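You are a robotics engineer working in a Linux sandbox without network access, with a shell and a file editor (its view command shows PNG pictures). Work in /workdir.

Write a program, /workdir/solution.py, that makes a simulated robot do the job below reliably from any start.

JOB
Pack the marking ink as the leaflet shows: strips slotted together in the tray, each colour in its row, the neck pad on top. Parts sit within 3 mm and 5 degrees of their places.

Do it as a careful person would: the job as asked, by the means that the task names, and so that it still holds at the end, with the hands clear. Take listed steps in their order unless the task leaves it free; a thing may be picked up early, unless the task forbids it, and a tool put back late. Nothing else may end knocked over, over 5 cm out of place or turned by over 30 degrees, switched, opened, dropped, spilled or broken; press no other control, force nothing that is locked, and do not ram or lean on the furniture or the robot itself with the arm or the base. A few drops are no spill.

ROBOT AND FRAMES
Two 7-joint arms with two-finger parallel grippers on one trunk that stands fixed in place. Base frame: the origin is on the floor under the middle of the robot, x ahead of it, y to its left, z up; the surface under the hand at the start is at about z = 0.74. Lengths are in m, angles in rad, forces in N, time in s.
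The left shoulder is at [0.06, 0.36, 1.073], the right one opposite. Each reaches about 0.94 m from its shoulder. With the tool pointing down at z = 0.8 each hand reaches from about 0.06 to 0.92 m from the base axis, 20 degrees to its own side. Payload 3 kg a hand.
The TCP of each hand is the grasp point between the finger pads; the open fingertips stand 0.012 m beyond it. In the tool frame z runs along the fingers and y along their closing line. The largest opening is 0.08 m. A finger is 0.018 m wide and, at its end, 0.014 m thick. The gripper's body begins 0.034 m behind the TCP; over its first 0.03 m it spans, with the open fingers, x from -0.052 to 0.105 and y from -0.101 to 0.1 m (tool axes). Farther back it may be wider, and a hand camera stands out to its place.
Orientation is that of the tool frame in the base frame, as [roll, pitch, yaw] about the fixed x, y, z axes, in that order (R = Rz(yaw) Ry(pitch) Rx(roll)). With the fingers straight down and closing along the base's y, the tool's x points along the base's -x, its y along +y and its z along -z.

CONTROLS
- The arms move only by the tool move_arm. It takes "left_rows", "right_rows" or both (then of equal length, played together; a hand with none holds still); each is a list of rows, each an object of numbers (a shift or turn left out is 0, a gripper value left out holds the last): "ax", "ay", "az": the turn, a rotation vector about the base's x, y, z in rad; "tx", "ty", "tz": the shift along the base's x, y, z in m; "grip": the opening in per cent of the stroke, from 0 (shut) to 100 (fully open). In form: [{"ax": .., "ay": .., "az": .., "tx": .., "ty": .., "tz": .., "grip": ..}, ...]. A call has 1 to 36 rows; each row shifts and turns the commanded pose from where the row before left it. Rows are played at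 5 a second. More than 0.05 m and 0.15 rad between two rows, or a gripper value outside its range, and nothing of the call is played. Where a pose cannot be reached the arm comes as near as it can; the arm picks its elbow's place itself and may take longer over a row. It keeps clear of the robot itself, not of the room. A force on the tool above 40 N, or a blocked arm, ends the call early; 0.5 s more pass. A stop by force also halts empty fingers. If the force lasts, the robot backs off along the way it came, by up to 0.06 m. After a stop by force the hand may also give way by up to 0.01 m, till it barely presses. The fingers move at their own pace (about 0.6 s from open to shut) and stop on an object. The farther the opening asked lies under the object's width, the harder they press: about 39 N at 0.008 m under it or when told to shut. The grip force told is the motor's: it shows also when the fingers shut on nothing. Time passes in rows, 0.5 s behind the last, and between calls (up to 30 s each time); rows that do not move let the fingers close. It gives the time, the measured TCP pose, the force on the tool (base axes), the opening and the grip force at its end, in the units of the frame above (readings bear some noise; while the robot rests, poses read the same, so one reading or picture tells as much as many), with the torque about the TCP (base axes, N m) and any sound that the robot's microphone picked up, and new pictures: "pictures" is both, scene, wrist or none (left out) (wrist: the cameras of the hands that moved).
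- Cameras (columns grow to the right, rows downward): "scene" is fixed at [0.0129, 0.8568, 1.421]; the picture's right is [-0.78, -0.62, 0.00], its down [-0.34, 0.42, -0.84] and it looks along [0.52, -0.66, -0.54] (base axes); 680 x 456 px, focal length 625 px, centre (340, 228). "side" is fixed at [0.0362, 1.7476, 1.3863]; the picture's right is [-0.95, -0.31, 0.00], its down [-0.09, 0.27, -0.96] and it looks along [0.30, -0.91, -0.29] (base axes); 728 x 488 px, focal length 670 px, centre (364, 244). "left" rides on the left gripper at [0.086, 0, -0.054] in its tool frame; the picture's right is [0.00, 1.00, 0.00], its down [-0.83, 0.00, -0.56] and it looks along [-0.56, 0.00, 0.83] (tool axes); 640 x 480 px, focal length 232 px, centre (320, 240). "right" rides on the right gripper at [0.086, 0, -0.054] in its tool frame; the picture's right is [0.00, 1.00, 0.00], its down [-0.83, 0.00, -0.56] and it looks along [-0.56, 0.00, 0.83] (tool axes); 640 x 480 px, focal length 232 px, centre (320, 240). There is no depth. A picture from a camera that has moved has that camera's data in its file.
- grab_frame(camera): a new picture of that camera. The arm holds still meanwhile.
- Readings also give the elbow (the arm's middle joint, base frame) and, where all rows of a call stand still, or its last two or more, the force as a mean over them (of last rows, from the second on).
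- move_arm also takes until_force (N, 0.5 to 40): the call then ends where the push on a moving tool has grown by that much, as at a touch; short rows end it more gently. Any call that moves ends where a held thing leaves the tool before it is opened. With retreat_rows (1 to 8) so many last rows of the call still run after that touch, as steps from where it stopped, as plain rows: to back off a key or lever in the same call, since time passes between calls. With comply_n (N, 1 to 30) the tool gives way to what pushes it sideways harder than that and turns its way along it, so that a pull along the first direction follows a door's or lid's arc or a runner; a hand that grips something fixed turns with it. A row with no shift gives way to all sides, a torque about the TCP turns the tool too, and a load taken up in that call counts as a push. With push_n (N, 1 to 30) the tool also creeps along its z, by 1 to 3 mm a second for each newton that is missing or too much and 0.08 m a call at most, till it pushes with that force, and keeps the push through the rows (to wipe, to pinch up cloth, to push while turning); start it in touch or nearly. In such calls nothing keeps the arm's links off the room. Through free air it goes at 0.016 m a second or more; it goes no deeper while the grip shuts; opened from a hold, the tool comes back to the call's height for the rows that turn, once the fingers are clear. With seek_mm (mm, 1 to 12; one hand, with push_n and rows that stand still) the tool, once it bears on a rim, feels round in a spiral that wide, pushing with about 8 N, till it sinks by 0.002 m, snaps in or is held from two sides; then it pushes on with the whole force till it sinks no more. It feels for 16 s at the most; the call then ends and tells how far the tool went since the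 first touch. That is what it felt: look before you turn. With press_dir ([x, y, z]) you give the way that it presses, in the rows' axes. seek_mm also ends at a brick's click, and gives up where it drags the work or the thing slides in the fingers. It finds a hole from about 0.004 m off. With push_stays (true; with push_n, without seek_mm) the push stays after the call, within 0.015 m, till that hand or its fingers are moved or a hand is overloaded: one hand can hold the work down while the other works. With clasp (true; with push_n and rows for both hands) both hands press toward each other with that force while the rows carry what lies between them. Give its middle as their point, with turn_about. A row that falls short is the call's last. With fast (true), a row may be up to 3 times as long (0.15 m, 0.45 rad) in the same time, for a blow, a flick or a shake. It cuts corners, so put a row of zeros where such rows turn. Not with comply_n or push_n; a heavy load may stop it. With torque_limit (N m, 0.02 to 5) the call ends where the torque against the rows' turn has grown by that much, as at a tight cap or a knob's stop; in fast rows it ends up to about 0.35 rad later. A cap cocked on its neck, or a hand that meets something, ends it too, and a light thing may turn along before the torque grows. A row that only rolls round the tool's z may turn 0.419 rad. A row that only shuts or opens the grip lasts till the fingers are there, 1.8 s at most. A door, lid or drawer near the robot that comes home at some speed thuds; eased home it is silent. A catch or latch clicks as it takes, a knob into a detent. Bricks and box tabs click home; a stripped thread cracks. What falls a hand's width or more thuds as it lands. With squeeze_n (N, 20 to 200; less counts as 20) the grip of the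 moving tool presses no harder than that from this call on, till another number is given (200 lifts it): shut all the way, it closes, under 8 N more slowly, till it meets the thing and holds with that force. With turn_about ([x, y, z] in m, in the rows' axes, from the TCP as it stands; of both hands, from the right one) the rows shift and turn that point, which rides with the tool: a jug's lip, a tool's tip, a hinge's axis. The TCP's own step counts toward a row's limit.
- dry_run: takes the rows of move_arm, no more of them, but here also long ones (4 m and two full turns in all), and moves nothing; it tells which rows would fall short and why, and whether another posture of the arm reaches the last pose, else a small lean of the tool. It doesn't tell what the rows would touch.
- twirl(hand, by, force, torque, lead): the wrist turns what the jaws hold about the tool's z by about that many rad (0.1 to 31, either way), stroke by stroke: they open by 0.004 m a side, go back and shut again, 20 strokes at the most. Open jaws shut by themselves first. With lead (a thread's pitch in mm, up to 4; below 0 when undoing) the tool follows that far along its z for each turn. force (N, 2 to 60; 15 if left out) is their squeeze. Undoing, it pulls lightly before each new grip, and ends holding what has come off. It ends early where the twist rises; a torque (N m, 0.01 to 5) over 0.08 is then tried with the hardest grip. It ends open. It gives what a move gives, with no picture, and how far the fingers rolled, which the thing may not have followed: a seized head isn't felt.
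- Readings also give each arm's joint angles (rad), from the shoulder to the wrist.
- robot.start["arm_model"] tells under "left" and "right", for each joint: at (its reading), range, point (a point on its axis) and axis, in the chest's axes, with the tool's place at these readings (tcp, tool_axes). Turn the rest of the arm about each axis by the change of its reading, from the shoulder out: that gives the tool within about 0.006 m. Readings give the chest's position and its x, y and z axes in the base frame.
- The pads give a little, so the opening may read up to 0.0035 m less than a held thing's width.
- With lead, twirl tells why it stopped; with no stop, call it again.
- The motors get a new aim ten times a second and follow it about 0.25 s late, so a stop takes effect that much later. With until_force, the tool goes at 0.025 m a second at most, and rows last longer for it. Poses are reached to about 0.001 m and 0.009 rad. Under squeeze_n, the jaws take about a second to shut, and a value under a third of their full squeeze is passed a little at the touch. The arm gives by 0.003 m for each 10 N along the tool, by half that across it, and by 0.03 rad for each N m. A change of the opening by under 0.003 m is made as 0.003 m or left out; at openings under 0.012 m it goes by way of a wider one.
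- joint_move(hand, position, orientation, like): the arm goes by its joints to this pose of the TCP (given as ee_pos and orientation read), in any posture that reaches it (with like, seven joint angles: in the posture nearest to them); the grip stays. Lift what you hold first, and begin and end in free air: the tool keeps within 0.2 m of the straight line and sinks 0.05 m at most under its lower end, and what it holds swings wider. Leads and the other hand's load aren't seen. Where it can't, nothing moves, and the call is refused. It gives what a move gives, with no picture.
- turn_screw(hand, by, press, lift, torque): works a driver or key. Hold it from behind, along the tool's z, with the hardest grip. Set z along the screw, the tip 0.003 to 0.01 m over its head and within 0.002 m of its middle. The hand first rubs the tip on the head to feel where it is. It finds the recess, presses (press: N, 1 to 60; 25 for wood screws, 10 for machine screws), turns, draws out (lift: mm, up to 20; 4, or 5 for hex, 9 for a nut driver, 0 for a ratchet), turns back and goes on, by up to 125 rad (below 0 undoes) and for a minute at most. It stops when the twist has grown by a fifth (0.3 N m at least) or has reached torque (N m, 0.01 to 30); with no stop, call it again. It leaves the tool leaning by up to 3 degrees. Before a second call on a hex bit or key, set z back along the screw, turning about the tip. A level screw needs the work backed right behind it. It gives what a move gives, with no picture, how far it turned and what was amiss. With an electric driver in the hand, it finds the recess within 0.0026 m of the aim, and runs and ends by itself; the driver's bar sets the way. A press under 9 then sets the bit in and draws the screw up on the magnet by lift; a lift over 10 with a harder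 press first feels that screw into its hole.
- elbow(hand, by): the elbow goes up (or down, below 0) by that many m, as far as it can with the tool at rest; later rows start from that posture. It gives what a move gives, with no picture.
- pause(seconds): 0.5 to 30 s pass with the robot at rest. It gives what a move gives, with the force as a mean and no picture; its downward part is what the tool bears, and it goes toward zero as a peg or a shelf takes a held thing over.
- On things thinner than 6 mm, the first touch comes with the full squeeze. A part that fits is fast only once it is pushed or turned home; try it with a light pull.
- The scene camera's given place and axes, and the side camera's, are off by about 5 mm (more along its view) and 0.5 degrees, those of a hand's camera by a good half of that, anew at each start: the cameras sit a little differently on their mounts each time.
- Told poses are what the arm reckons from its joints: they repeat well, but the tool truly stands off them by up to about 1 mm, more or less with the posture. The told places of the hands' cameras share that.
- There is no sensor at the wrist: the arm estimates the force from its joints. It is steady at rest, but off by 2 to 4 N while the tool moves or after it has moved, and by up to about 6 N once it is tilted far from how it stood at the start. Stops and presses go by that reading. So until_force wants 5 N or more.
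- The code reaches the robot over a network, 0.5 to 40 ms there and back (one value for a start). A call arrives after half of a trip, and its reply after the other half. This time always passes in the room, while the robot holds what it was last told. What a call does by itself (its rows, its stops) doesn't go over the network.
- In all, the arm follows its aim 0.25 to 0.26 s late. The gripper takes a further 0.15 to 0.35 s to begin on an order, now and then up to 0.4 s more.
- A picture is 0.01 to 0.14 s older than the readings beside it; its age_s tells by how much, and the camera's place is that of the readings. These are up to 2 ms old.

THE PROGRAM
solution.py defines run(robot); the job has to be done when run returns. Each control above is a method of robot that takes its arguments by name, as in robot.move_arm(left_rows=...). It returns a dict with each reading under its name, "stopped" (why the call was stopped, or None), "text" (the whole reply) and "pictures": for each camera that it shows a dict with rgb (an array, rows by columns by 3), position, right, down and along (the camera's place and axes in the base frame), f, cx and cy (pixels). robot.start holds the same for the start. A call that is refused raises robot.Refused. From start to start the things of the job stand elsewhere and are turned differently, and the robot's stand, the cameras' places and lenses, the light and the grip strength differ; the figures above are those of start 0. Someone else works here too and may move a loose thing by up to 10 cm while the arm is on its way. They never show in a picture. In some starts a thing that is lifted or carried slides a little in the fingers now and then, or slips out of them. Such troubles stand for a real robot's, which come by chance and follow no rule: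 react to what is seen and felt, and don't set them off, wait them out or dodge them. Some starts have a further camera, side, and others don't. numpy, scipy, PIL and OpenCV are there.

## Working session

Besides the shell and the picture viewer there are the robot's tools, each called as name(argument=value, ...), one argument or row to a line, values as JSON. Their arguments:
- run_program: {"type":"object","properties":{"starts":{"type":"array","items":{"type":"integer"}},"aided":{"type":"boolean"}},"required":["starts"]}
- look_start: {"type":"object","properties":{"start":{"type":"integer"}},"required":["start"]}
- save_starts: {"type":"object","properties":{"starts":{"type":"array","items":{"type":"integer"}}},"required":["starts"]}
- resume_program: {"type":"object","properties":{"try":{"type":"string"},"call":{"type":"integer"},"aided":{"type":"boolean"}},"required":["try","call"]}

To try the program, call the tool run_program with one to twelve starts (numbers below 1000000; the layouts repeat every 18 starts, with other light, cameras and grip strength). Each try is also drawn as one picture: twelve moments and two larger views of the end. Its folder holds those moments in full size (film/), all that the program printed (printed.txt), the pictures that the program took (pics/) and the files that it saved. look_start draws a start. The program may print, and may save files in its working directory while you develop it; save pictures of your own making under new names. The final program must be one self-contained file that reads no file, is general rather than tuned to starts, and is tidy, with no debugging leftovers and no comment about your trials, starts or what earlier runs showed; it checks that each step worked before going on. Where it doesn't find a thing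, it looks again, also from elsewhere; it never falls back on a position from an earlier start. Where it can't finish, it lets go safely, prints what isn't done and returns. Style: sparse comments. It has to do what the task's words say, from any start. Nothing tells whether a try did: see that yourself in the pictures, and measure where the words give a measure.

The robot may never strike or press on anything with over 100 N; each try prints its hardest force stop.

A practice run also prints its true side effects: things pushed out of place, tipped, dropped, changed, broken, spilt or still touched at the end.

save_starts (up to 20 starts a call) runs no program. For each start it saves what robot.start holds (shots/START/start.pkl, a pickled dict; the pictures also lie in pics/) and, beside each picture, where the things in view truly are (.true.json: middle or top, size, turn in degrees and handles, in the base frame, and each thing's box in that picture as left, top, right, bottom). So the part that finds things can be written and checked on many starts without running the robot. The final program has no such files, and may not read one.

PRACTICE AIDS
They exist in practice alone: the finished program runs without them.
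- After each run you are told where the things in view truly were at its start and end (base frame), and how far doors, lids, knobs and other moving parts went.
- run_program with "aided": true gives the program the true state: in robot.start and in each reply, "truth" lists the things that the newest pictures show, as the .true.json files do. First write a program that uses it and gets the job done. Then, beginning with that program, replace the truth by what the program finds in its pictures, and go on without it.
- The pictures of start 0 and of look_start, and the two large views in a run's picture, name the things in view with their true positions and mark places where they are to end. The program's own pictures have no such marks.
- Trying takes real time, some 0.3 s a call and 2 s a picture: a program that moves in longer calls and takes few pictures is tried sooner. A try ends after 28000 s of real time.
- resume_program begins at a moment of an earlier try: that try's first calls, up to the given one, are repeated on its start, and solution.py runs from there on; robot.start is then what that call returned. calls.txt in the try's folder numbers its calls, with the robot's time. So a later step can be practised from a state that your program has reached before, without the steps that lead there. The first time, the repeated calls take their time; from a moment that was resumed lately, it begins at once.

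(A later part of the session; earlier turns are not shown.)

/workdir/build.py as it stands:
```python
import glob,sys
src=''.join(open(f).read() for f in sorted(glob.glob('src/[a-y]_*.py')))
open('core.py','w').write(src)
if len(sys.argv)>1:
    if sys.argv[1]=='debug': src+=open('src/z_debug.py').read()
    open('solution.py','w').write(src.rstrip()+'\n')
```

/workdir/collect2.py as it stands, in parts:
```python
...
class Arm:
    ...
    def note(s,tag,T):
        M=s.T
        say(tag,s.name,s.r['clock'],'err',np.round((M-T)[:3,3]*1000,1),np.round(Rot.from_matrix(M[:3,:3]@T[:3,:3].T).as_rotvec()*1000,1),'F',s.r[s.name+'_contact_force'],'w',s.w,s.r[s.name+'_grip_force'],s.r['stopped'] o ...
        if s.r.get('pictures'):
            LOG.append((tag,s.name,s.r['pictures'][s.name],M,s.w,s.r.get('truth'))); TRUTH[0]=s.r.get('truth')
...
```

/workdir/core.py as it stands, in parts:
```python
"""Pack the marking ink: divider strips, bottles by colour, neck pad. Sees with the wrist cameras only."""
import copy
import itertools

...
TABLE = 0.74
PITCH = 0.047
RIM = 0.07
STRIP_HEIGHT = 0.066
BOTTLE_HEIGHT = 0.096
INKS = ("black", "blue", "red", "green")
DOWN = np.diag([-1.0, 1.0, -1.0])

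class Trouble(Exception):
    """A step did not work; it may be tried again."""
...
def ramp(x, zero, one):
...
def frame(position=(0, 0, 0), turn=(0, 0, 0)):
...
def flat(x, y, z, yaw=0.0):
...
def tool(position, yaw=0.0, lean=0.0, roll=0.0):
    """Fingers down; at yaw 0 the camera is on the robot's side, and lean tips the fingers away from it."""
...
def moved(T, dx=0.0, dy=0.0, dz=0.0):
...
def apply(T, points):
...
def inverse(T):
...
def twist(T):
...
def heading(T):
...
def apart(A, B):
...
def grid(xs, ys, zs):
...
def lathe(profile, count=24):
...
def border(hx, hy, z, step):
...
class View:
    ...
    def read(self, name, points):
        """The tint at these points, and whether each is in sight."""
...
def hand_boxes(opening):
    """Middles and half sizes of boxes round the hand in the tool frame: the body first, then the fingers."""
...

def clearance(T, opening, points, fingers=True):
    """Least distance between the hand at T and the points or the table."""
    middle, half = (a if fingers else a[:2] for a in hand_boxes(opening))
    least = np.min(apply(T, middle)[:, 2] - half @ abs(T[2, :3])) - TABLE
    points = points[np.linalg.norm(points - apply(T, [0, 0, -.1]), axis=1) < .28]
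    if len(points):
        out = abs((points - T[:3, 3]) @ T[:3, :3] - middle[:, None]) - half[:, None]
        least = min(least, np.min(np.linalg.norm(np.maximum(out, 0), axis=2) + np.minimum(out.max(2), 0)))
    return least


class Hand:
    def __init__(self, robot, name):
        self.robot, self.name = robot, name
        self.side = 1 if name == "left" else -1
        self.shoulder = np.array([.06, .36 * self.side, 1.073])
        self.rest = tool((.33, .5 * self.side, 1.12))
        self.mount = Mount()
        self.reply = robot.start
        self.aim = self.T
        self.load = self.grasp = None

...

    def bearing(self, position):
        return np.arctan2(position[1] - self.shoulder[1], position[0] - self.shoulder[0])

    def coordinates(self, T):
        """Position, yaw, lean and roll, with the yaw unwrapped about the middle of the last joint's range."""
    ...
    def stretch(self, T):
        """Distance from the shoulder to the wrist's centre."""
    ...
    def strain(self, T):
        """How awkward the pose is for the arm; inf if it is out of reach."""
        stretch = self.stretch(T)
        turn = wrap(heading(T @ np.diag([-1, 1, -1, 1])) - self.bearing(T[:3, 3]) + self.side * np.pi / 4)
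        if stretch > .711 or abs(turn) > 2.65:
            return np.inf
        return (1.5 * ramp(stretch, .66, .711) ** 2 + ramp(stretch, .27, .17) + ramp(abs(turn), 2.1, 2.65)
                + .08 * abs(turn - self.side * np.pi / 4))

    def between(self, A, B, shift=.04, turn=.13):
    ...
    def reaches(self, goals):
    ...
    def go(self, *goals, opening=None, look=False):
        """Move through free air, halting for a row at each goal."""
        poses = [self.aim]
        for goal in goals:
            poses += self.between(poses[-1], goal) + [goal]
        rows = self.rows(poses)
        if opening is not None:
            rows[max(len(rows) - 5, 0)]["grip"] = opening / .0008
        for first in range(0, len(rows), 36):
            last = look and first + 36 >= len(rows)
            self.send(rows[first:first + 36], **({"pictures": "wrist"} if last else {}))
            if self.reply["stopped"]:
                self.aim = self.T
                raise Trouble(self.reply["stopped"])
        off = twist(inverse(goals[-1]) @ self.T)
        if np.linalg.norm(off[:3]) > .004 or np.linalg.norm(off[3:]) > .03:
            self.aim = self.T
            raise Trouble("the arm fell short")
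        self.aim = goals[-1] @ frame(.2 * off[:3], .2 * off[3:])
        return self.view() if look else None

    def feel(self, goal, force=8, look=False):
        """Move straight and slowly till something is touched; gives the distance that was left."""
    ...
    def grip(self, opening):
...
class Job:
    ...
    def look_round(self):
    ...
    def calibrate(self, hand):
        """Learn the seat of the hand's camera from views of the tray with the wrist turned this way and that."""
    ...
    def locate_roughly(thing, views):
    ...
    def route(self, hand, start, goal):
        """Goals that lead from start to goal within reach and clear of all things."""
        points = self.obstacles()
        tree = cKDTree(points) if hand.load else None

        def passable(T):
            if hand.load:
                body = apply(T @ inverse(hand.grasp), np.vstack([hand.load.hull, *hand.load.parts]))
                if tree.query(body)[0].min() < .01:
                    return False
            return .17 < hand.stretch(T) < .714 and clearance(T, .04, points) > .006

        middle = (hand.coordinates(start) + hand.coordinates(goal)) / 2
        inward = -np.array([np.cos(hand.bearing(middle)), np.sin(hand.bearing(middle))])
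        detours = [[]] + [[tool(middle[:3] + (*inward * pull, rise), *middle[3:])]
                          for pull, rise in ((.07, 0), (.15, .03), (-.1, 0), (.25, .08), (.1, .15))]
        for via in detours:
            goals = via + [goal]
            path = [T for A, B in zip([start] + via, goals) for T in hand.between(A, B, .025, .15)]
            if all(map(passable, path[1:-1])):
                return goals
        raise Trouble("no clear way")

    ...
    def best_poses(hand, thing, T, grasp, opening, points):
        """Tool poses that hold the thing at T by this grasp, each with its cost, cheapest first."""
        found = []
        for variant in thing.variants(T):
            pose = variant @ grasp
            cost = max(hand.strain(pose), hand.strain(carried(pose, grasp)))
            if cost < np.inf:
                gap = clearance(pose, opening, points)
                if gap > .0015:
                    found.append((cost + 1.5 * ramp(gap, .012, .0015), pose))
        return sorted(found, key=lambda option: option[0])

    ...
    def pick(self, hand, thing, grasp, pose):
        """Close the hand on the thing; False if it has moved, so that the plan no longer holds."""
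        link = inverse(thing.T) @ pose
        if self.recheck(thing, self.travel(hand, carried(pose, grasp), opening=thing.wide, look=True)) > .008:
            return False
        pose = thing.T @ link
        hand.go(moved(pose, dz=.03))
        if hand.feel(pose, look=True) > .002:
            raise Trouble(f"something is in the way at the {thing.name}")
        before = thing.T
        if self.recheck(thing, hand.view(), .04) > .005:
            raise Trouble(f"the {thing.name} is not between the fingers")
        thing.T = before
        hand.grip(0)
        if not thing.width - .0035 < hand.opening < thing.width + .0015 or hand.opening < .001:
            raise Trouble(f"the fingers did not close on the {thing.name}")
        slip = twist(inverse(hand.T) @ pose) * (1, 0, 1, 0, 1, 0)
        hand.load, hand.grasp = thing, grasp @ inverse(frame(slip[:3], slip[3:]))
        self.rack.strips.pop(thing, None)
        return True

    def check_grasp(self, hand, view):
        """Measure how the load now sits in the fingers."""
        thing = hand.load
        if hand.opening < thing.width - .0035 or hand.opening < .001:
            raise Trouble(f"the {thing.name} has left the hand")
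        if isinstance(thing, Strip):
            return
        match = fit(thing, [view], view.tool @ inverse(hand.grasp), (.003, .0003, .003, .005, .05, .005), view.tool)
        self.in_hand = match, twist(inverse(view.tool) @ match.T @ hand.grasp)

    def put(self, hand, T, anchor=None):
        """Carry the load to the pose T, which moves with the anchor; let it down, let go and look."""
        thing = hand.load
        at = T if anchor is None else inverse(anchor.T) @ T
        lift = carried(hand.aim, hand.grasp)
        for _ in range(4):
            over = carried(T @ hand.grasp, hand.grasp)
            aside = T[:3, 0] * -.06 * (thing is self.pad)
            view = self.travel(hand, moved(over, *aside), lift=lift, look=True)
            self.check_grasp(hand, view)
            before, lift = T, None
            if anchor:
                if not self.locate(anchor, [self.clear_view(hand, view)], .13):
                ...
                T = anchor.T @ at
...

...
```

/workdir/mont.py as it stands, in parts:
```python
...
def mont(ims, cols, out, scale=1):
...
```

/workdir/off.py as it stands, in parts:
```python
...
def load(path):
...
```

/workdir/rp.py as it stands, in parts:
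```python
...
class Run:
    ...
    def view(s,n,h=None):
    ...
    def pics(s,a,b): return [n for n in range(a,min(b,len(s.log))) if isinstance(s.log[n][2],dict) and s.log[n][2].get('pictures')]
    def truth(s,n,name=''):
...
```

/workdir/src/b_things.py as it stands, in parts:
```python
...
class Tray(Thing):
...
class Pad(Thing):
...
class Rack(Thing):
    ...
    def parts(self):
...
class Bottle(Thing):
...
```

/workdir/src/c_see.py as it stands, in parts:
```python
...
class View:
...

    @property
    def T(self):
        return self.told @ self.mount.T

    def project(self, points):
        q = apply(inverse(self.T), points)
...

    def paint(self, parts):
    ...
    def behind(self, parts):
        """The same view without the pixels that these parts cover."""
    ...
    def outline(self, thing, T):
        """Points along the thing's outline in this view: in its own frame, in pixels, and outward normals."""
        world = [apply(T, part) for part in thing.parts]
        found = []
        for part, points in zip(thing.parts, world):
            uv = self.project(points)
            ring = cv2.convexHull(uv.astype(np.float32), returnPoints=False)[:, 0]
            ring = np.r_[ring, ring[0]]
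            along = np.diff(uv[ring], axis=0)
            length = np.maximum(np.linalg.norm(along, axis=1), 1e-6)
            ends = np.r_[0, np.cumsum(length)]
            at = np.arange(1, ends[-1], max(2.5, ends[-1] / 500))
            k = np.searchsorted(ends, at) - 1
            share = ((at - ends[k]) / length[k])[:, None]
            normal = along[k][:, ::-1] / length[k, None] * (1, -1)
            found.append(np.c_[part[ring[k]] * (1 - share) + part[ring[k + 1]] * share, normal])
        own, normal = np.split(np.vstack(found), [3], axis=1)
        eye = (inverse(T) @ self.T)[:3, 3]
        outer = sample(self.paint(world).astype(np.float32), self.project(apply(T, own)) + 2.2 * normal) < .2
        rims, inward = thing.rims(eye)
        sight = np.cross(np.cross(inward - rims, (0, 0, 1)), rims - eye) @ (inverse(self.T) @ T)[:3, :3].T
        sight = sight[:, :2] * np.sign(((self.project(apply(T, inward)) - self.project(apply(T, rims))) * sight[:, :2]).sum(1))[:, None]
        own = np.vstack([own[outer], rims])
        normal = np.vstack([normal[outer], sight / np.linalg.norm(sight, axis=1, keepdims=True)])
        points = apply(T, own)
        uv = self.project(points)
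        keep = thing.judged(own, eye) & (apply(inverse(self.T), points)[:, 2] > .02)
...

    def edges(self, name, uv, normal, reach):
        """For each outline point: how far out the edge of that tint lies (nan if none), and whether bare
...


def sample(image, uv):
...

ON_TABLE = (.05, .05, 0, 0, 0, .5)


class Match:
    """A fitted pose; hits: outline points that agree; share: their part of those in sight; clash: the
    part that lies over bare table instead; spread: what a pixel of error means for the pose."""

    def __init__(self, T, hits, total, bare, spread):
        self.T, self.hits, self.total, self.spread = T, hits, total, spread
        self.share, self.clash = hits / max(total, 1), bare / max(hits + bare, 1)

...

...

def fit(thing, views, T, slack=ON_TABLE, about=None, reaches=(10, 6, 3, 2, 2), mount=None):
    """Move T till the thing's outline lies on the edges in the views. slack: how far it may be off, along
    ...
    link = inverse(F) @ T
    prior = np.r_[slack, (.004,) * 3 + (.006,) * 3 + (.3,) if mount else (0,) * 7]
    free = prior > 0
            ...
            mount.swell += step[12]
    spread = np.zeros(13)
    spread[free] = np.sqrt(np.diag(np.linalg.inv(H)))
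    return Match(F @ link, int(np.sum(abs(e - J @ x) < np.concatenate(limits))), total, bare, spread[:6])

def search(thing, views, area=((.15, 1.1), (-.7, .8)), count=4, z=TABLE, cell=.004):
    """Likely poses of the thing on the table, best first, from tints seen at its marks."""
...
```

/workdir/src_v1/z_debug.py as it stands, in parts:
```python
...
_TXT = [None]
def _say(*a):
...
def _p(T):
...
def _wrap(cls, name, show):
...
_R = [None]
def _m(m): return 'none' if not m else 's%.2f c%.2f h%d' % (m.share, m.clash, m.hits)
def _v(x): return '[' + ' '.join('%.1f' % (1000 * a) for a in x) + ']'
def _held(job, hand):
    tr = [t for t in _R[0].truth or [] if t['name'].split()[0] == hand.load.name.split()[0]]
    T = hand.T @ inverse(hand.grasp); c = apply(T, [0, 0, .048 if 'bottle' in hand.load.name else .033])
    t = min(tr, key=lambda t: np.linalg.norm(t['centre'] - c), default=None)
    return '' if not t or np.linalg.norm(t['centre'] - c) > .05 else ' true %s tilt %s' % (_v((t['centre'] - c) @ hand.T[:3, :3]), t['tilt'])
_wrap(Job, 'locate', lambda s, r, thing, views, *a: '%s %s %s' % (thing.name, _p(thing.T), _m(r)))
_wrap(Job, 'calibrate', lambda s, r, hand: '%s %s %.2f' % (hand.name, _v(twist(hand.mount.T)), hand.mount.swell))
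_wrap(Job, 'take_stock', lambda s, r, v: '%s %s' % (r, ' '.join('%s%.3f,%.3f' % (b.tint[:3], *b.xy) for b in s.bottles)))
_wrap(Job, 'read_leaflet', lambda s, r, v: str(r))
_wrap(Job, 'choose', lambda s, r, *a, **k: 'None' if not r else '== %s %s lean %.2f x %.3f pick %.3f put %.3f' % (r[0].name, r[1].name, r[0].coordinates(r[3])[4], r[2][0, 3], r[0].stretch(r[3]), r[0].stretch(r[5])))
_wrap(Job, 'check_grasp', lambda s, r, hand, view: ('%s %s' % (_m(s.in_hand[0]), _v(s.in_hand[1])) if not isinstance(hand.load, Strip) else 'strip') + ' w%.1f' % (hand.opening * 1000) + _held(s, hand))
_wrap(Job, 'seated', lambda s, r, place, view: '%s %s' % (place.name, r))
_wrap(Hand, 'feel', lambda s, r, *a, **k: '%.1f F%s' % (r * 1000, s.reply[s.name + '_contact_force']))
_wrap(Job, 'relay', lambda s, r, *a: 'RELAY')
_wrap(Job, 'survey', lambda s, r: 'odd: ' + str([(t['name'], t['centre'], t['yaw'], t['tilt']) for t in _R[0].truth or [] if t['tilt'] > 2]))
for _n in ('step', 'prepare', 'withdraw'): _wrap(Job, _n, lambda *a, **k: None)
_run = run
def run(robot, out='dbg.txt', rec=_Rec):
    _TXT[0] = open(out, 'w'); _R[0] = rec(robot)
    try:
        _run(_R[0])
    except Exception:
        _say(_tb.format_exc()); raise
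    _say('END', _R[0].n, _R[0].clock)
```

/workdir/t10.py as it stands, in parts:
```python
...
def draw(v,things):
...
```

View /workdir/v/a.png

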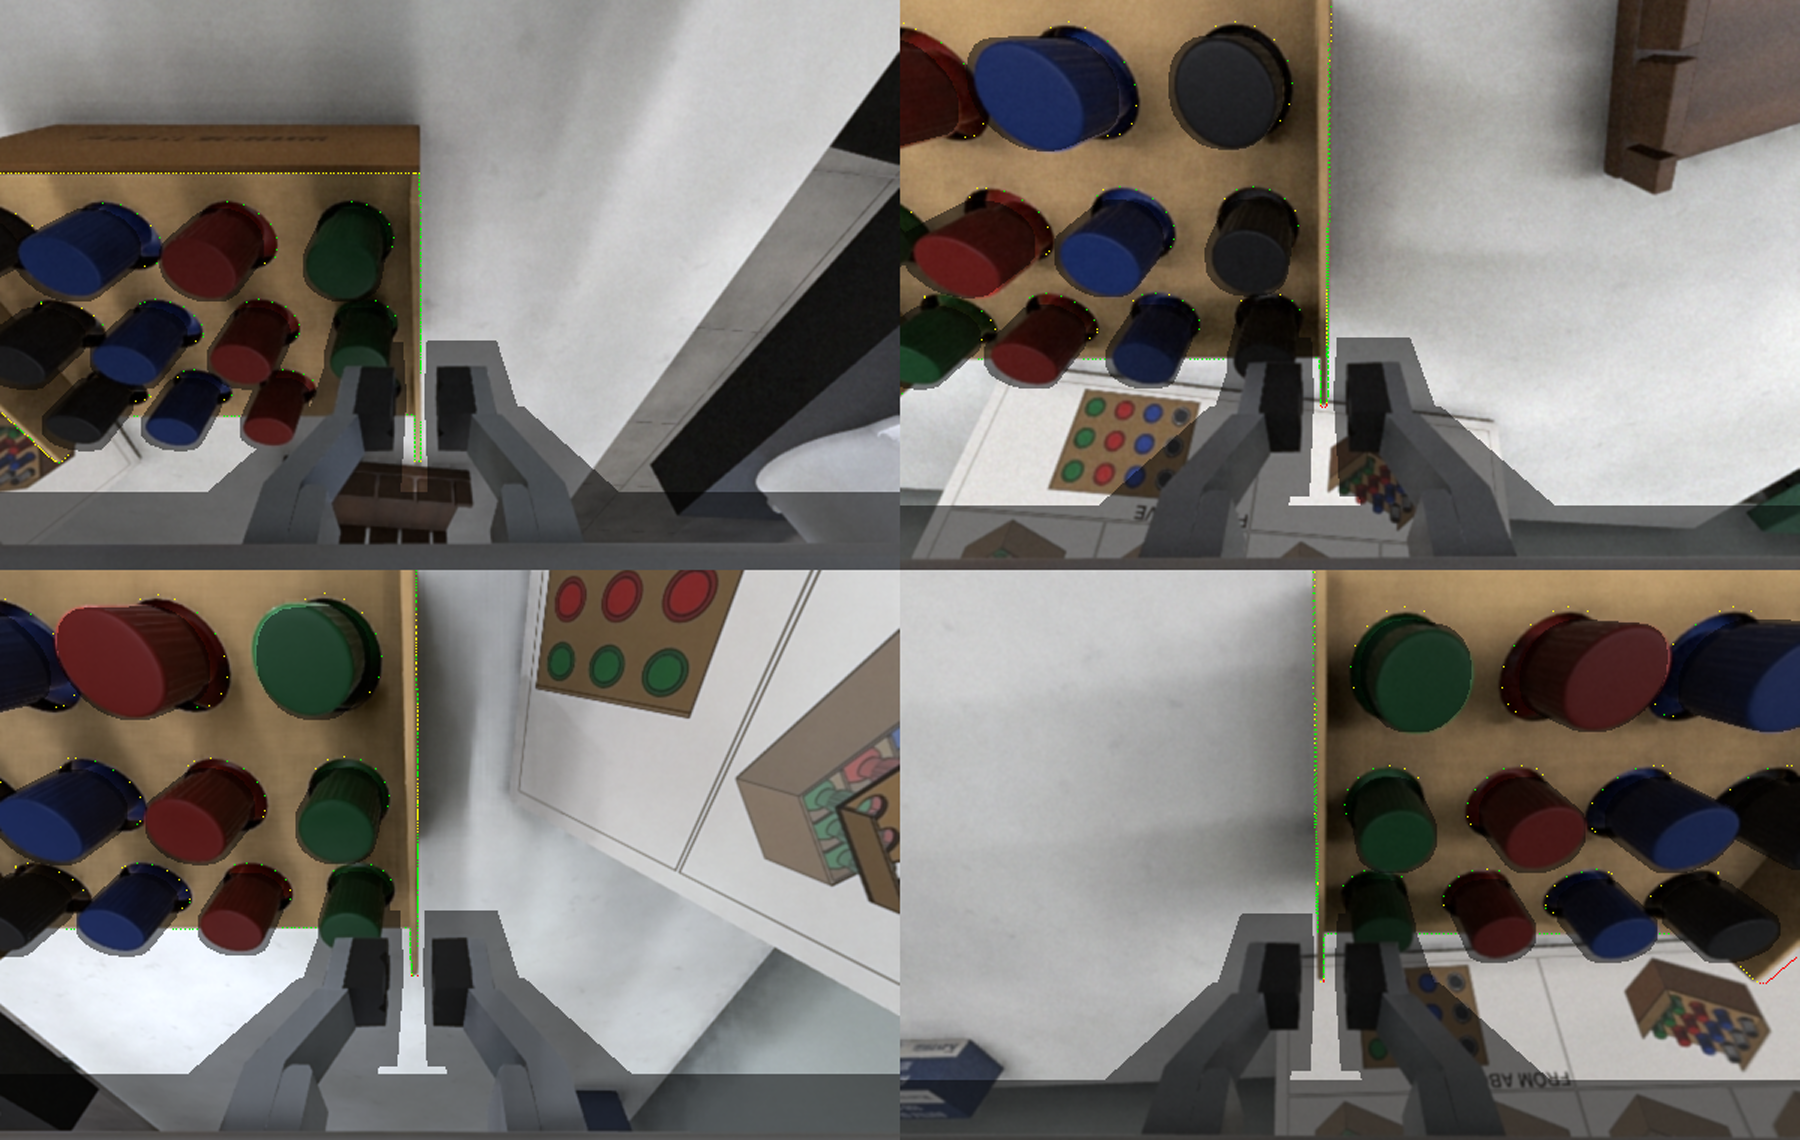

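```bash
cd /workdir && tail -3 runs/008_start3/calls.txt | cut -c1-100; tail -3 runs/008_start13/calls.txt | cut -c1-100; python build.py; cat > probe.py <<'E'
# usage: python probe.py body.py  -> solution.py = core + debug recorder + body (defines _probe(robot))
import sys
s=open('core.py').read()+open('src/z_debug.py').read()+'\n'+open(sys.argv[1]).read()+'\n_run=_probe\n'
open('solution.py','w').write(s)
E
cat > p1.py <<'E'
def _probe(robot):
    job=Job(robot); views=job.look_round(); job.locate_roughly(job.tray,views); job.locate_roughly(job.leaflet,views)
    hand=job.hands[1]
    try: job.calibrate(hand)
    except Trouble as e: _say(e)
    hand.go(*job.route(hand,hand.aim,hand.rest))
E
python probe.py p1.py
```

```text
225 473.4 s move_arm
226 475.1 s move_arm
227 479.1 s move_arm
212 431.5 s move_arm
213 432.6 s move_arm
214 436.5 s move_arm
```

resume_program(
  try="008_start3",
  call=227,
  aided=true,
)

```text
start 3: the program ran to its end; ended at 509 s after 11 calls; force stops 0; side effects: none; picture: runs/009_start3/film.png
truly, at the start (base frame, m): bottle tray middle [0.747, 0.008, 0.775], turned 91.0 degrees; long strip middle [0.756, 0.256, 0.785], turned -101.0 degrees; long strip middle [0.795, 0.248, 0.785], turned -101.0 degrees; short strip middle [0.638, 0.278, 0.785], turned -101.0 degrees; short strip middle [0.677, 0.271, 0.785], turned -101.0 degrees; short strip middle [0.717, 0.263, 0.785], turned -101.0 degrees; black marking ink bottle middle [0.819, -0.318, 0.788], turned 95.0 degrees; black marking ink bottle middle [0.468, -0.314, 0.788], turned -71.0 degrees; black marking ink bottle middle [0.663, -0.312, 0.788], turned 111.0 degrees; blue marking ink bottle middle [0.754, -0.222, 0.788], turned -138.0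 degrees; blue marking ink bottle middle [0.682, -0.396, 0.788], turned -55.0 degrees; blue marking ink bottle middle [0.441, -0.146, 0.788], turned 95.0 degrees; red marking ink bottle middle [0.584, -0.161, 0.788], turned 175.0 degrees; red marking ink bottle middle [0.515, -0.155, 0.788], turned 156.0 degrees; red marking ink bottle middle [0.416, -0.233, 0.788], turned 112.0 degrees; green marking ink bottle middle [0.825, -0.235, 0.788], turned 32.0 degrees
truly, at the end (base frame, m): bottle tray middle [0.75, 0.009, 0.775], turned 91.0 degrees; long strip middle [0.773, 0.01, 0.777], turned -89.0 degrees; long strip middle [0.726, 0.009, 0.777], turned -89.0 degrees; short strip middle [0.75, -0.038, 0.777], turned -178.0 degrees; short strip middle [0.75, 0.009, 0.777], turned 1.0 degrees; short strip middle [0.749, 0.056, 0.777], turned 2.0 degrees; black marking ink bottle middle [0.796, 0.082, 0.792], turned 124.0 degrees; black marking ink bottle middle [0.702, 0.079, 0.792], turned -35.0 degrees; black marking ink bottle middle [0.749, 0.081, 0.792], turned -59.0 degrees; blue marking ink bottle middle [0.798, 0.034, 0.792], turned -27.0 degrees; blue marking ink bottle middle [0.751, 0.032, 0.792], turned -6.0 degrees; blue marking ink bottle middle [0.703, 0.033, 0.792], turned 108.0 degrees; red marking ink bottle middle [0.703, -0.015, 0.792], turned -160.0 degrees; red marking ink bottle middle [0.751, -0.014, 0.792], turned -179.0 degrees; red marking ink bottle middle [0.797, -0.014, 0.792], turned 140.0 degrees; green marking ink bottle middle [0.8, -0.06, 0.792], turned 73.0 degrees
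```

```bash
cd /workdir && cat runs/009_start3/dbg.txt; cat > t28.py <<'E'
from rp import *
np.set_printoptions(precision=2,suppress=True,linewidth=200)
R=Run('009_start3'); R.M=Run('008_start3').M
ns=R.pics(5,12); vs=[R.view(n) for n in ns if R.hand(n)=='right']
tray=Tray(); T=flat(.75,.009,TABLE,np.radians(91))
class Foot(Tray):
    def judged(s,p,eye): return p[:,2]<.06
m=fit(Foot(),vs,T); tray.T=m.T; print(m.T[:3,3],m.share,np.degrees(heading(m.T)))
caps=[apply(m.T@flat(*h[:2],.004),p*(.9,.9,1)) for h in Pad.holes for p in Bottle.parts[2:]]
class P(Pad):
    def judged(s,p,eye): return (abs(p[:,0])<.09)&(abs(p[:,1])<.07)|(p[:,2]>.01)
pad=P()
for sub in [vs]+[[v] for v in vs]:
    mm=fit(pad,[v.behind(caps) for v in sub],m.T@flat(0,0,RIM),(.01,.01,.005 if len(sub)>1 else 0,0,0,.1),reaches=(8,5,3,2,2)); print(twist(inverse(m.T)@mm.T)*1000,round(mm.share,2),mm.hits)
    if len(sub)>1: pad.T=mm.T
ims=[]
for v in vs[-5:-1]:
    c=v.project(apply(m.T,[(0,0,.06)]))[0].astype(int); im=draw(v,[pad]); im=cv2.copyMakeBorder(im,150,150,150,150,0)[c[1]+20:c[1]+280,c[0]:c[0]+300]; ims.append(im)
mont(ims,2,'v/a.png',2.8)
E
python t28.py
```

```text
!! TROUBLE 10 503.4 calibrate the views of the tray disagree
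the views of the tray disagree
END 11 508.7
[0.75 0.01 0.74] 0.9958677685950413 91.27428662430668
[ 1.62 -1.66 70.62  0.    0.   -2.6 ] 0.62 242
[-0.92 -0.83 70.    0.    0.    4.22] 0.57 27
[ 4.13  0.26 70.    0.    0.   12.57] 0.75 12
[ 3.43  0.96 70.    0.    0.   24.96] 0.51 53
[ 1.3  -2.21 70.    0.    0.   -6.08] 0.79 96
[ 1.69 -2.21 70.    0.    0.   -2.74] 0.75 85
[-0.09  0.64 70.    0.    0.    6.53] 0.5 1
```

View /workdir/v/a.png

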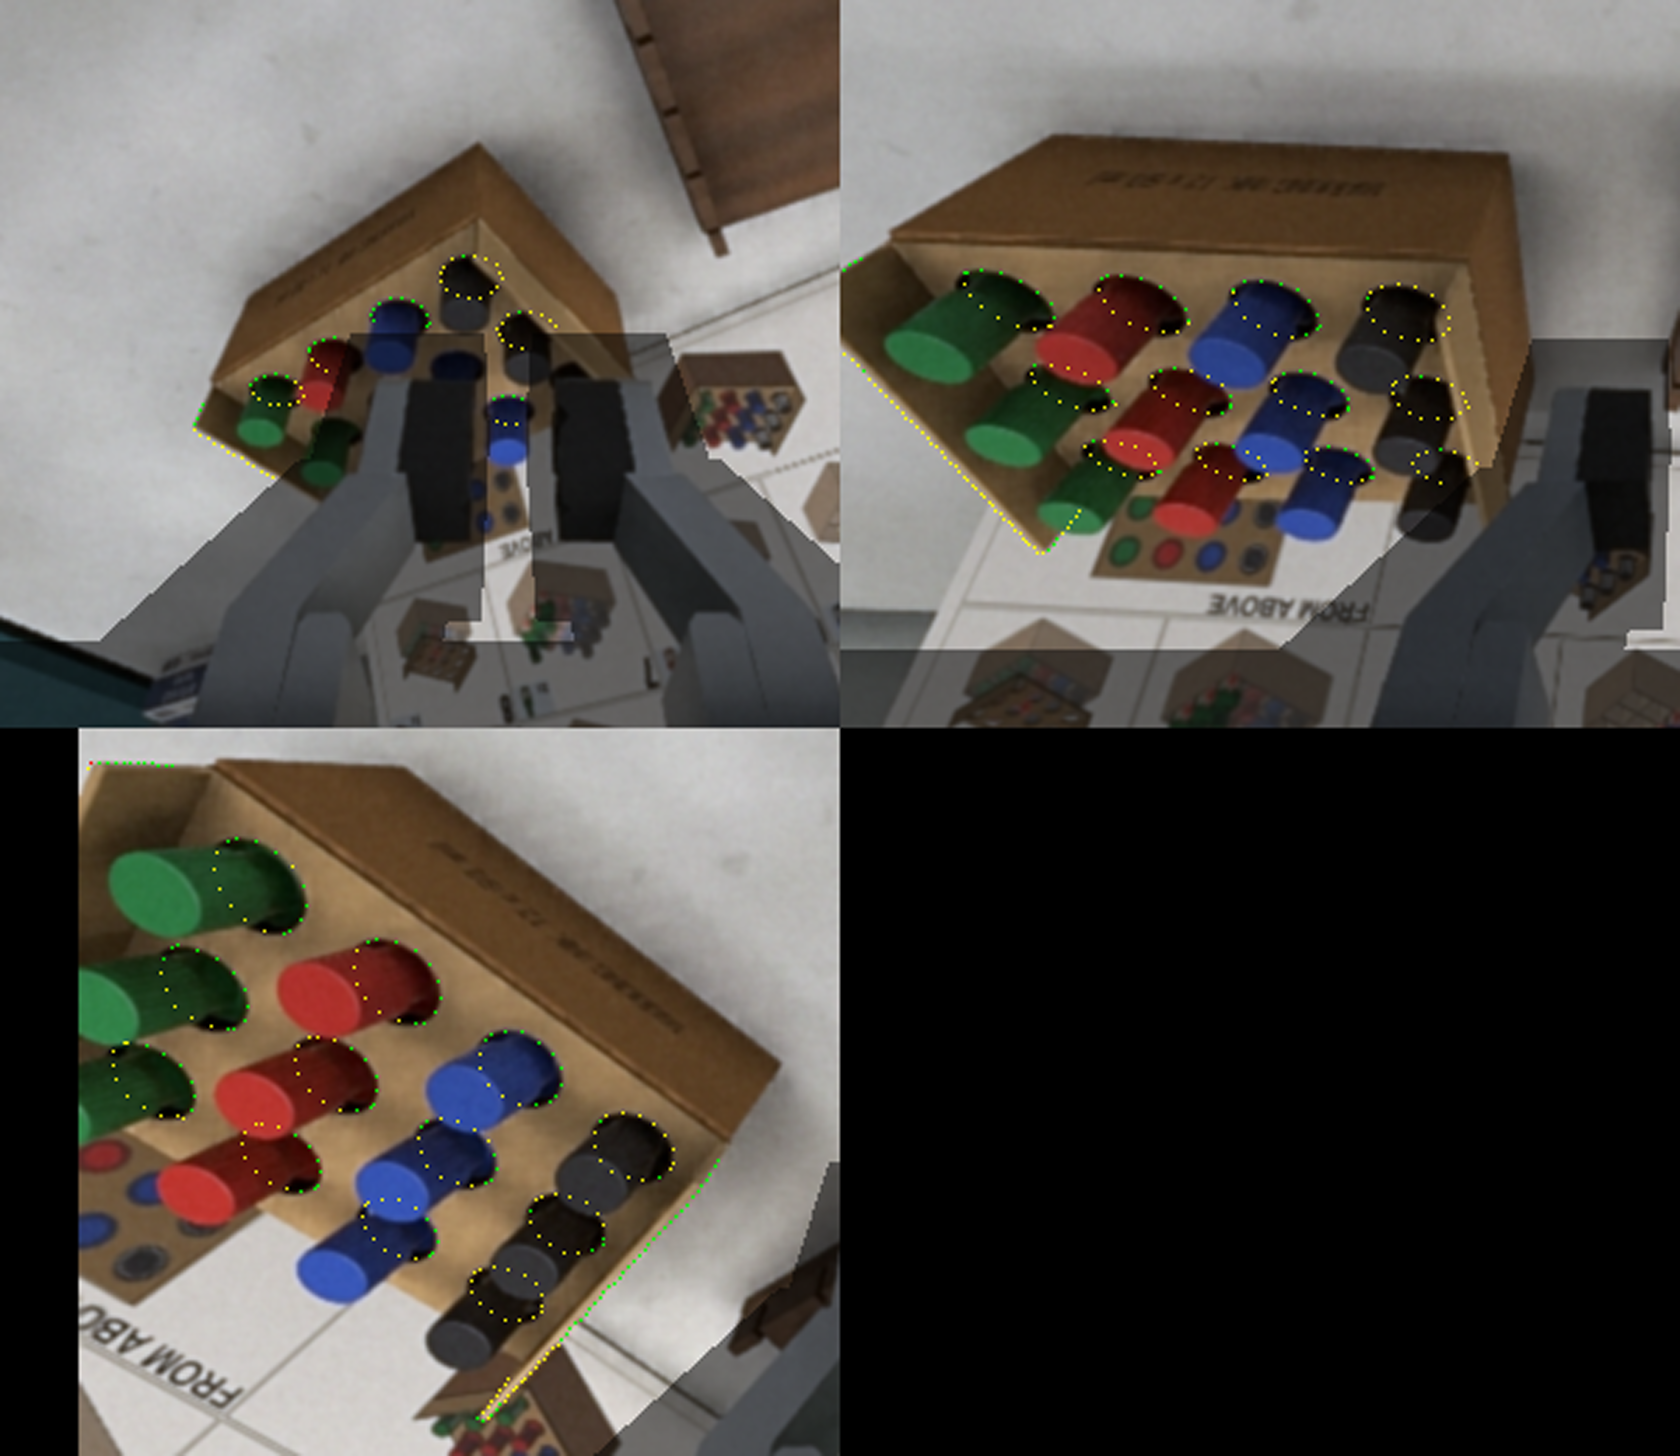

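```bash
cd /workdir && cat > t29.py <<'E'
from rp import *
import glob
np.set_printoptions(precision=1,suppress=True,linewidth=200)
def TT(r,h):
    T=frame(r[h+'_ee_pos']); T[:3,:3]=Rotation.from_euler('xyz',r[h+'_orientation']).as_matrix(); return T
P=lambda t:flat(float(t[1]),float(t[2]),TABLE,np.radians(float(t[3])))
ims=[]
for d in sorted(glob.glob('runs/00[78]_start*')):
    R=Run(d[5:]); ms=re.findall(r'^(\d+) \d+s locate neck pad \((.*?),(.*?),.*?,(.*?)\) s',R.txt,re.M)
    if 'seated neck' not in R.txt: continue
    tt=re.findall(r'^(\d+) \d+s locate tray \((.*?),(.*?),.*?,(.*?)\) s',R.txt,re.M)
    n=int(ms[-2][0]); h=R.hand(n); pad=Pad()
    A=fit(pad,[R.view(n)],P(ms[-2])).T; B=fit(pad,[R.view(n+2)],A).T
    g=TT(R.log[n+3][2],h); G=inverse(g)@A
    v=R.view(n+4); m=fit(pad,[v],v.tool@G,(.003,.003,.003,.05,.05,.05),v.tool); G2=inverse(v.tool)@m.T
    rel=TT(R.log[n+6][2],h); T0=P(tt[-2]); t=R.truth(n+5,'tray')[0]; t2=R.truth(n+8,'tray')[0]
    ax=rel[:3,:2]*1000
    print(d[5:],'grasp view',(B-A)[:3,3]@ax,'in hand',(G2-G)[:3,3]*1000,'release-tray',((rel@G)-T0)[:3,3]@ax,'tray est-true',(T0[:3,3]-t['centre'])*(1,1,0)@ax,'tray moved',(np.array(t2['centre'])-t['centre'])@ax, 'opened',(TT(R.log[n+7][2],h)-rel)[:3,3]@ax)
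E
python t29.py
```

```text
007_start0 grasp view [-0.4  0.4] in hand [-1.4  1.3 -0.4] release-tray [-0.6 -0.3] tray est-true [-0.7  0. ] tray moved [0. 0.] opened [0. 0.]
007_start4 grasp view [-0.1  0.3] in hand [ 0.2  0.2 -0.7] release-tray [-0.2 -1.5] tray est-true [-0.5 -0.6] tray moved [0. 0.] opened [0.1 0. ]
008_start11 grasp view [-0.2 -0.1] in hand [ 0.6 -1.  -1.1] release-tray [-1.2  1.7] tray est-true [-0.1 -0.3] tray moved [0. 0.] opened [ 0.6 -1. ]
008_start13 grasp view [ 0.2 -0.8] in hand [-0.1 -1.5 -1.1] release-tray [ 0.  -0.4] tray est-true [-0.8  0.3] tray moved [0. 0.] opened [0.3 0.6]
008_start3 grasp view [ 0.2 -0.8] in hand [ 0.1  0.6 -1.2] release-tray [-1.2  0.4] tray est-true [-1.2  0.7] tray moved [0. 0.] opened [0. 0.]
008_start8 grasp view [-0.2 -0. ] in hand [-0.1  0.7 -1.1] release-tray [-0.1  1.6] tray est-true [0.8 0.8] tray moved [0. 0.] opened [ 0.  -0.1]
008_start9 grasp view [ 0.1 -0.1] in hand [-1.  -0.3 -0.9] release-tray [-0.5  0.1] tray est-true [-0.3  0.1] tray moved [0. 0.] opened [0. 0.]
```

```bash
cd /workdir && cat > t30.py <<'E'
from rp import *
import glob
np.set_printoptions(precision=2,suppress=True,linewidth=200)
P=lambda t:flat(float(t[1]),float(t[2]),TABLE,np.radians(float(t[3])))
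data=[]
for d in sorted(glob.glob('runs/00[78]_start*')):
    R=Run(d[5:]); ms=re.findall(r'^(\d+) \d+s locate neck pad \((.*?),(.*?),.*?,(.*?)\) s',R.txt,re.M)
    if 'seated neck' not in R.txt: continue
    n=int(ms[-2][0]); h=R.hand(n)
    vs=[R.view(k) for k in R.pics(1,22) if R.log[k][0]=='move_arm' and R.hand(k)==h]+[R.view(n),R.view(n+2)]
    data.append((vs,P(ms[-2])))
def ev(hx=.0965,hy=.0725,t=.003,r=.0153,fl=.03,ft=.003):
    class Q(Pad):
        holes=Pad.holes*(1,1,t/.003)
        parts=[grid((-hx,hx),(-hy,hy),(0,t))]+[grid((s*(hx-ft),s*hx),(-hy,hy),(0,fl)) for s in (-1,1)]
        def rims(self,eye):
            out=np.tile(lathe([(r,0)],16),(12,1)); p=np.repeat(self.holes,16,0)+out
            p[((eye-p)*out).sum(1)<0,2]=0
            return p,p-.05*out
    q=Q(); E=[]
    for vs,T in data:
        m=fit(q,vs,T,reaches=(3,2))
        for v in vs:
            own,uv,nn=v.outline(q,m.T); o,b=v.edges('card',uv,nn,2); E.append(np.c_[own,(o-v.mount.swell)])
    E=np.vstack(E); E=E[np.isfinite(E[:,3])]; hole=(abs(E[:,0])<.09)&(abs(E[:,1])<.07); f=lambda s:'%.2f'%np.median(E[s,3])
    print(hx,hy,t,r,fl,'mad %.3f'%np.mean(np.minimum(abs(E[:,3]),1)),'near',f(hole&(E[:,2]>0)),'far',f(hole&(E[:,2]==0)),'side lo',f(~hole&(E[:,2]==0)&(abs(E[:,0])<.09)),'side hi',f(~hole&(E[:,2]>0)&(abs(E[:,0])<.09)),'flap top',f(E[:,2]>fl-1e-5),'flap foot',f((abs(E[:,0])>hx-1e-5)&(E[:,2]==0)),flush=True)
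ev(); ev(hy=.073); ev(hy=.073,t=.004); ev(hy=.073,t=.004,r=.0155); ev(hy=.073,t=.004,r=.0155,fl=.031);ev(hy=.073,t=.0035,r=.0155,fl=.0305)
E
python t30.py
```

```text
0.0965 0.0725 0.003 0.0153 0.03 mad 0.560 near 0.32 far -0.05 side lo 0.71 side hi 0.77 flap top -0.23 flap foot -0.06
0.0965 0.073 0.003 0.0153 0.03 mad 0.507 near 0.39 far -0.12 side lo 0.17 side hi 0.54 flap top -0.21 flap foot -0.09
0.0965 0.073 0.004 0.0153 0.03 mad 0.460 near 0.01 far -0.13 side lo 0.17 side hi 0.04 flap top -0.23 flap foot -0.11
0.0965 0.073 0.004 0.0155 0.03 mad 0.464 near 0.18 far 0.05 side lo 0.17 side hi 0.03 flap top -0.22 flap foot -0.12
0.0965 0.073 0.004 0.0155 0.031 mad 0.470 near 0.18 far 0.05 side lo 0.17 side hi 0.03 flap top -0.52 flap foot -0.16
0.0965 0.073 0.0035 0.0155 0.0305 mad 0.485 near 0.38 far 0.05 side lo 0.17 side hi 0.30 flap top -0.36 flap foot -0.11
```

```bash
cd /workdir && python - <<'E'
p='src/a_geom.py'; s=open(p).read()
s=s.replace("import copy\n","import collections\nimport copy\n")
s=s.replace('''DOWN = np.diag''','''PARTS = {"long strip": 2, "short strip": 3, **{ink + " bottle": 3 for ink in INKS}, "neck pad": 1}
DOWN = np.diag''')
open(p,'w').write(s)
E
cat > src/b_things.py <<'E'
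# ---------------------------------------------------------------- the things

# The tool's pose in the thing's frame, its cost, and the openings: on the thing, to take it and to let it go.
Grasp = collections.namedtuple("Grasp", "T cost width wide narrow")


class Thing:
    """A rigid thing. parts: convex point sets that make its outline; marks: (tint, points, weight)
    that a coarse search scores; hull: points that the hands keep clear of; turns: its symmetry;
    slack: how far a fit may move it; entry: how far it slides in to its place."""
    parts = marks = hull = grasps = ()
    yaws = np.radians(np.arange(0, 180, 3))
    turns = (0, np.pi)
    slack = (.05, .05, 0, 0, 0, .5)
    lie = np.eye(4)
    T = None

    @property
    def xy(self):
        return self.T[:2, 3]

    @property
    def bulk(self):
        return np.vstack([self.hull, *self.parts])

    def at(self, T):
        other = copy.copy(self)
        other.T = T
        return other

    def judged(self, points, eye):
        """Which points of the outline can be relied on when seen from the eye."""
        return np.ones(len(points), bool)

    def rims(self, eye):
        """Points on the edges of its holes as seen from the eye, and the edges' directions."""
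        return np.zeros((2, 0, 3))

    def variants(self, T):
        return [T @ flat(0, 0, 0, turn) for turn in self.turns]

    def like(self, T, former):
        """The pose, among those that look like T, that is turned most like the former one."""
        return T if former is None else max(self.variants(T), key=lambda V: np.trace(V[:3, :3].T @ former[:3, :3]))


class Tray(Thing):
    name, tint = "tray", "card"
    parts = [grid((-.0965, .0965), (-.073, .073), (0, RIM))]
    marks = [("tray", border(.090, .067, RIM, .03), 1), ("tray", border(.090, .067, 0, .03), 1),
             ("tray", border(.106, .083, RIM, .03), -.7), ("tray", border(.106, .083, 0, .03), -.3)]
    hull = np.vstack([border(.0965, .073, z, .008) for z in (.01, .03, .05, RIM)])

    def covers(self, point):
        return np.all(abs(apply(inverse(self.T), point)[:2]) < (.0965, .073))


class Pad(Thing):
    name, tint, entry = "neck pad", "card", .03
    holes = grid(PITCH * (np.arange(4) - 1.5), PITCH * (np.arange(3) - 1), [.004])
    parts = [grid((-.0965, .0965), (-.073, .073), (0, .004))] + [
        grid((s * .0935, s * .0965), (-.073, .073), (0, .0297)) for s in (-1, 1)]
    marks = [("card", grid(PITCH * (np.arange(5) - 2) * .96, (-.067, -.0235, .0235, .067), [.004]), 1),
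             ("card", grid(PITCH * (np.arange(3) - 1), PITCH * (np.arange(3) - 1), [.004]), .5),
             ("card", holes, -1.2), ("card", grid(np.linspace(-.08, .08, 5), (-.082, .082), [.004]), -.3)]
    hull = np.vstack([border(.0965, .073, .004, .01), grid((-.095, .095), np.linspace(-.072, .072, 19), [.03])])
    # By a flap, where the inner finger will come down between two caps.
    grasps = [Grasp(tool((.095, y, .023), yaw, lean), 2 * abs(lean), .003, .018, .0125)
              for lean in (0, -.15, .15, -.3) for y in (-PITCH / 2, PITCH / 2) for yaw in (-np.pi / 2, np.pi / 2)]

    def judged(self, points, eye):
        """On the tray only the near edges of the holes stand out."""
        if self.T is None or self.T[2, 3] < TABLE + RIM / 2:
            return super().judged(points, eye)
        return np.all(abs(points[:, :2]) < (.09, .07), 1) & (points[:, 2] > 0)

    def rims(self, eye):
        out = np.tile(lathe([(.0154, 0)], 16), (len(self.holes), 1))
        points = np.repeat(self.holes, 16, 0) + out
        points[((eye - points) * out).sum(1) < 0, 2] = 0
        return points, np.cross(out, (0, 0, 1))


class Strip(Thing):
    tint, entry = "card", STRIP_HEIGHT

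    def __init__(self, long, slot=None):
        self.name, self.slot = "long strip" if long else "short strip", slot
        self.half = half = .0915 if long else .068
        faces = (-.0015, .0015)
        self.parts = [np.vstack([grid((-half, half), faces, (.006, STRIP_HEIGHT - .006)),
                                 grid((.0035 - half, half - .0035), faces, (0, STRIP_HEIGHT))])]
        self.hull = grid(np.linspace(-half, half, 24), [0], (0, .03, STRIP_HEIGHT))
        self.grasps = [Grasp(tool((x, 0, STRIP_HEIGHT - depth), 0, lean), 2 * abs(lean) + 30 * abs(x), .003, .016, .014)
                       for x in ((0, -.0235, .0235, -.06, .06) if long else (0, -PITCH, PITCH))
                       for lean, depth in ((0, .009), (-.15, .008), (.12, .006), (-.3, .005), (-.4, .004))]


class Rack(Thing):
    name, tint = "strip rack", "brown"
    yaws = np.radians(np.arange(0, 360, 3))
    turns = (0,)
    stand = [grid((-.0695, .0695), (-.1, .1), (0, .012))] + [
        grid((s * .0605, s * .0685), (-.1, .1), (0, .032)) for s in (-1, 1)]
    hull = np.vstack([border(.0685, .1, .032, .008), grid(np.linspace(-.05, .05, 7), np.linspace(-.1, .1, 13), [.012])])

    def __init__(self):
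        self.strips = [Strip(k > 2, flat(0, .04 * (k - 2), .012)) for k in range(5)]

    @property
    def parts(self):
        return self.stand + [apply(strip.slot, strip.parts[0]) for strip in self.strips]

    @property
    def marks(self):
        return [("brown", border(.062, .094, .01, .03), 1), ("brown", border(.08, .112, .01, .03), -.7),
                ("rack", border(.064, .094, .03, .03), .5), ("tray", grid((-.04, 0, .04), (-.06, 0, .06), [.03]), -1)] + [
            ("card", apply(strip.slot, grid(np.linspace(-1, 1, 5) * (strip.half - .008), [0], [.058])), .14)
            for strip in self.strips]


class Bottle(Thing):
    entry, yaws = STRIP_HEIGHT, [0.0]
    turns = np.radians(np.arange(0, 360, 7.5))
    parts = [lathe([(.019, 0), (.02, .002), (.02, .052), (.0185, .058), (.015, .0625), (.0095, .0655)]),
             lathe([(.0095, .065), (.0095, .078)]), lathe([(.012, .077), (.012, BOTTLE_HEIGHT)])]
    hull = lathe([(.02, 0), (.02, .018), (.02, .036), (.02, .055), (.012, .08), (.012, BOTTLE_HEIGHT)], 12)
    # By the cap, or last by the body. The steep leans are for far bottles and for those that lie.
    grasps = [Grasp(tool((0, 0, .088), 0, lean) @ frame((0, 0, -.005 * (abs(lean) > 1.3))), 2 * abs(lean), .024, .038, .032)
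              for lean in (0, .12, -.15, -.3, -.42, -.6, .6, -.8, .8, 1, -1.2, 1.2, -1.35, 1.35, -1.57, 1.57)]
    grasps += [Grasp(tool((0, 0, z), 0, lean) @ frame((0, 0, -.005)), 2 * abs(lean), .04, .054, .048)
               for z, lean in ((.035, -1.57), (.035, 1.57), (.012, -2), (.012, -2.3))]

    def __init__(self, ink, T=None):
        self.T, self.tint, self.name = T, ink, ink + " bottle"
        self.marks = [(ink, lathe([(.007, .095)], 6), 1), (ink, lathe([(.013, .055)], 6), 1),
                      (ink, lathe([(.024, .095)], 10), -.8), (ink, lathe([(.032, .055)], 10), -.7)]

    @property
    def upright(self):
        return self.T is None or self.T[2, 2] > .99

    @property
    def slack(self):
        return .05, .05, 0, 0, 0, 0 if self.upright else .5

    @property
    def middle(self):
        return apply(self.T, (0, 0, BOTTLE_HEIGHT / 2))

    def judged(self, points, eye):
        """The pale label hides the outline of the body, and from above that of the foot too."""
        return (points[:, 2] > .048) | (points[:, 2] < .004) & (np.hypot(*eye[:2]) > .47 * eye[2])


def tipped(tilt, height):
    """The pose of a bottle that is tilted by that angle, with its shoulder at that height over the origin."""
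    return frame((0, 0, height), (0, tilt, 0)) @ frame((0, 0, -.055))


class FallenBottle(Bottle):
    """What the search looks for when a bottle no longer stands on the table."""
    yaws = np.radians(np.arange(0, 360, 15))
    lies = [tipped(np.radians(tilt), height) for tilt, height in (
        (90, .02), (90, .045), (90, .09), (90, .12), (65, .045), (65, .095), (30, .065), (30, .11), (0, .065), (0, .125))]

    def __init__(self, ink, lie):
        super().__init__(ink)
        self.lie = lie
        self.marks = [(name, apply(lie, grid([0], ys, zs)), weight) for name, ys, zs, weight in (
            (ink, [0], (.06, .07, .08, .09), 1), (ink, (-.012, .012), [.052], .8), (ink, [0], [.115], -.4),
            (ink, (-.024, .024), (.075, .09), -.8), ("bare", (-.01, .01), (.003, .02, .035), -.4))]


def on_sheet(us, vs):
    """Points of the leaflet, which leans back by 30 degrees; u to its reader's right, v up the slant."""
    return np.array([(v * .5, -u, v * .866) for u in us for v in vs])


class Leaflet(Thing):
    """Known by its 'from above' panel, whose middle is at u = 0."""
    name, tint = "leaflet", "print"
    yaws = np.radians(np.arange(-60, 61, 4))
    turns = (0,)
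    rows = [on_sheet([u], (.0305, .0525, .0745)) for u in (-.033, -.011, .011, .033)]
    parts = [on_sheet((-.045, .045), (.019, .087))]
    marks = [("ink", np.vstack(rows), 1.5), ("card", on_sheet((-.022, 0, .022), (.0415, .0635)), .7),
             ("print", on_sheet((-.04, -.02, 0, .02, .04), (.024, .082)), .5),
             ("print", on_sheet((-.053, .053), (.0305, .0525, .0745)), -1),
             ("print", on_sheet((-.03, 0, .03), (.011, .095)), -1)]
    hull = on_sheet(np.linspace(-.315, .113, 36), np.linspace(0, .31, 28))


class Place:
    """Where a part belongs, in the tray's frame."""

    def __init__(self, name, at):
        self.name, self.at, self.part = name, at, None


E
python - <<'E'
p='src/c_see.py'; s=open(p).read()
a=s.index("        world = [apply(T, part) for part in thing.parts]"); b=s.index("    def edges(")
s=s[:a]+'''        world = [apply(T, part) for part in thing.parts]
        covered, eye = self.paint(world).astype(np.float32), (inverse(T) @ self.T)[:3, 3]
        rims, ways = thing.rims(eye)
        found = [np.c_[rims, square(self.project(apply(T, rims + .01 * ways)) - self.project(apply(T, rims)))]]
        for part, points in zip(thing.parts, world):
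            uv = self.project(points)
            ring = cv2.convexHull(uv.astype(np.float32), returnPoints=False)[:, 0]
            ring = np.r_[ring, ring[0]]
            along = np.diff(uv[ring], axis=0)
            length = np.maximum(np.linalg.norm(along, axis=1), 1e-6)
            ends = np.r_[0, np.cumsum(length)]
            at = np.arange(1, ends[-1], max(2.5, ends[-1] / 500))
            k = np.searchsorted(ends, at) - 1
            share = ((at - ends[k]) / length[k])[:, None]
            own, normal = part[ring[k]] * (1 - share) + part[ring[k + 1]] * share, square(along[k])
            found.append(np.c_[own, normal][sample(covered, self.project(apply(T, own)) + 2.2 * normal) < .2])
        own, normal = np.split(np.vstack(found), [3], axis=1)
        points = apply(T, own)
        uv = self.project(points)
        keep = thing.judged(own, eye) & (apply(inverse(self.T), points)[:, 2] > .02)
        keep &= (sample(self.free, uv + 3 * normal) > .9) & (sample(self.free, uv - 3 * normal) > .9)
        return own[keep], uv[keep], normal[keep]

'''+s[b:]
s=s.replace('''ON_TABLE = (.05, .05, 0, 0, 0, .5)


''','''def square(along):
    """Unit normals of these directions in a picture."""
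    return along[:, ::-1] * (1, -1) / np.maximum(np.linalg.norm(along, axis=1, keepdims=True), 1e-9)


''')
s=s.replace("def fit(thing, views, T, slack=ON_TABLE,","def fit(thing, views, T, slack=None,")
s=s.replace("prior = np.r_[slack, (","prior = np.r_[slack or thing.slack, (")
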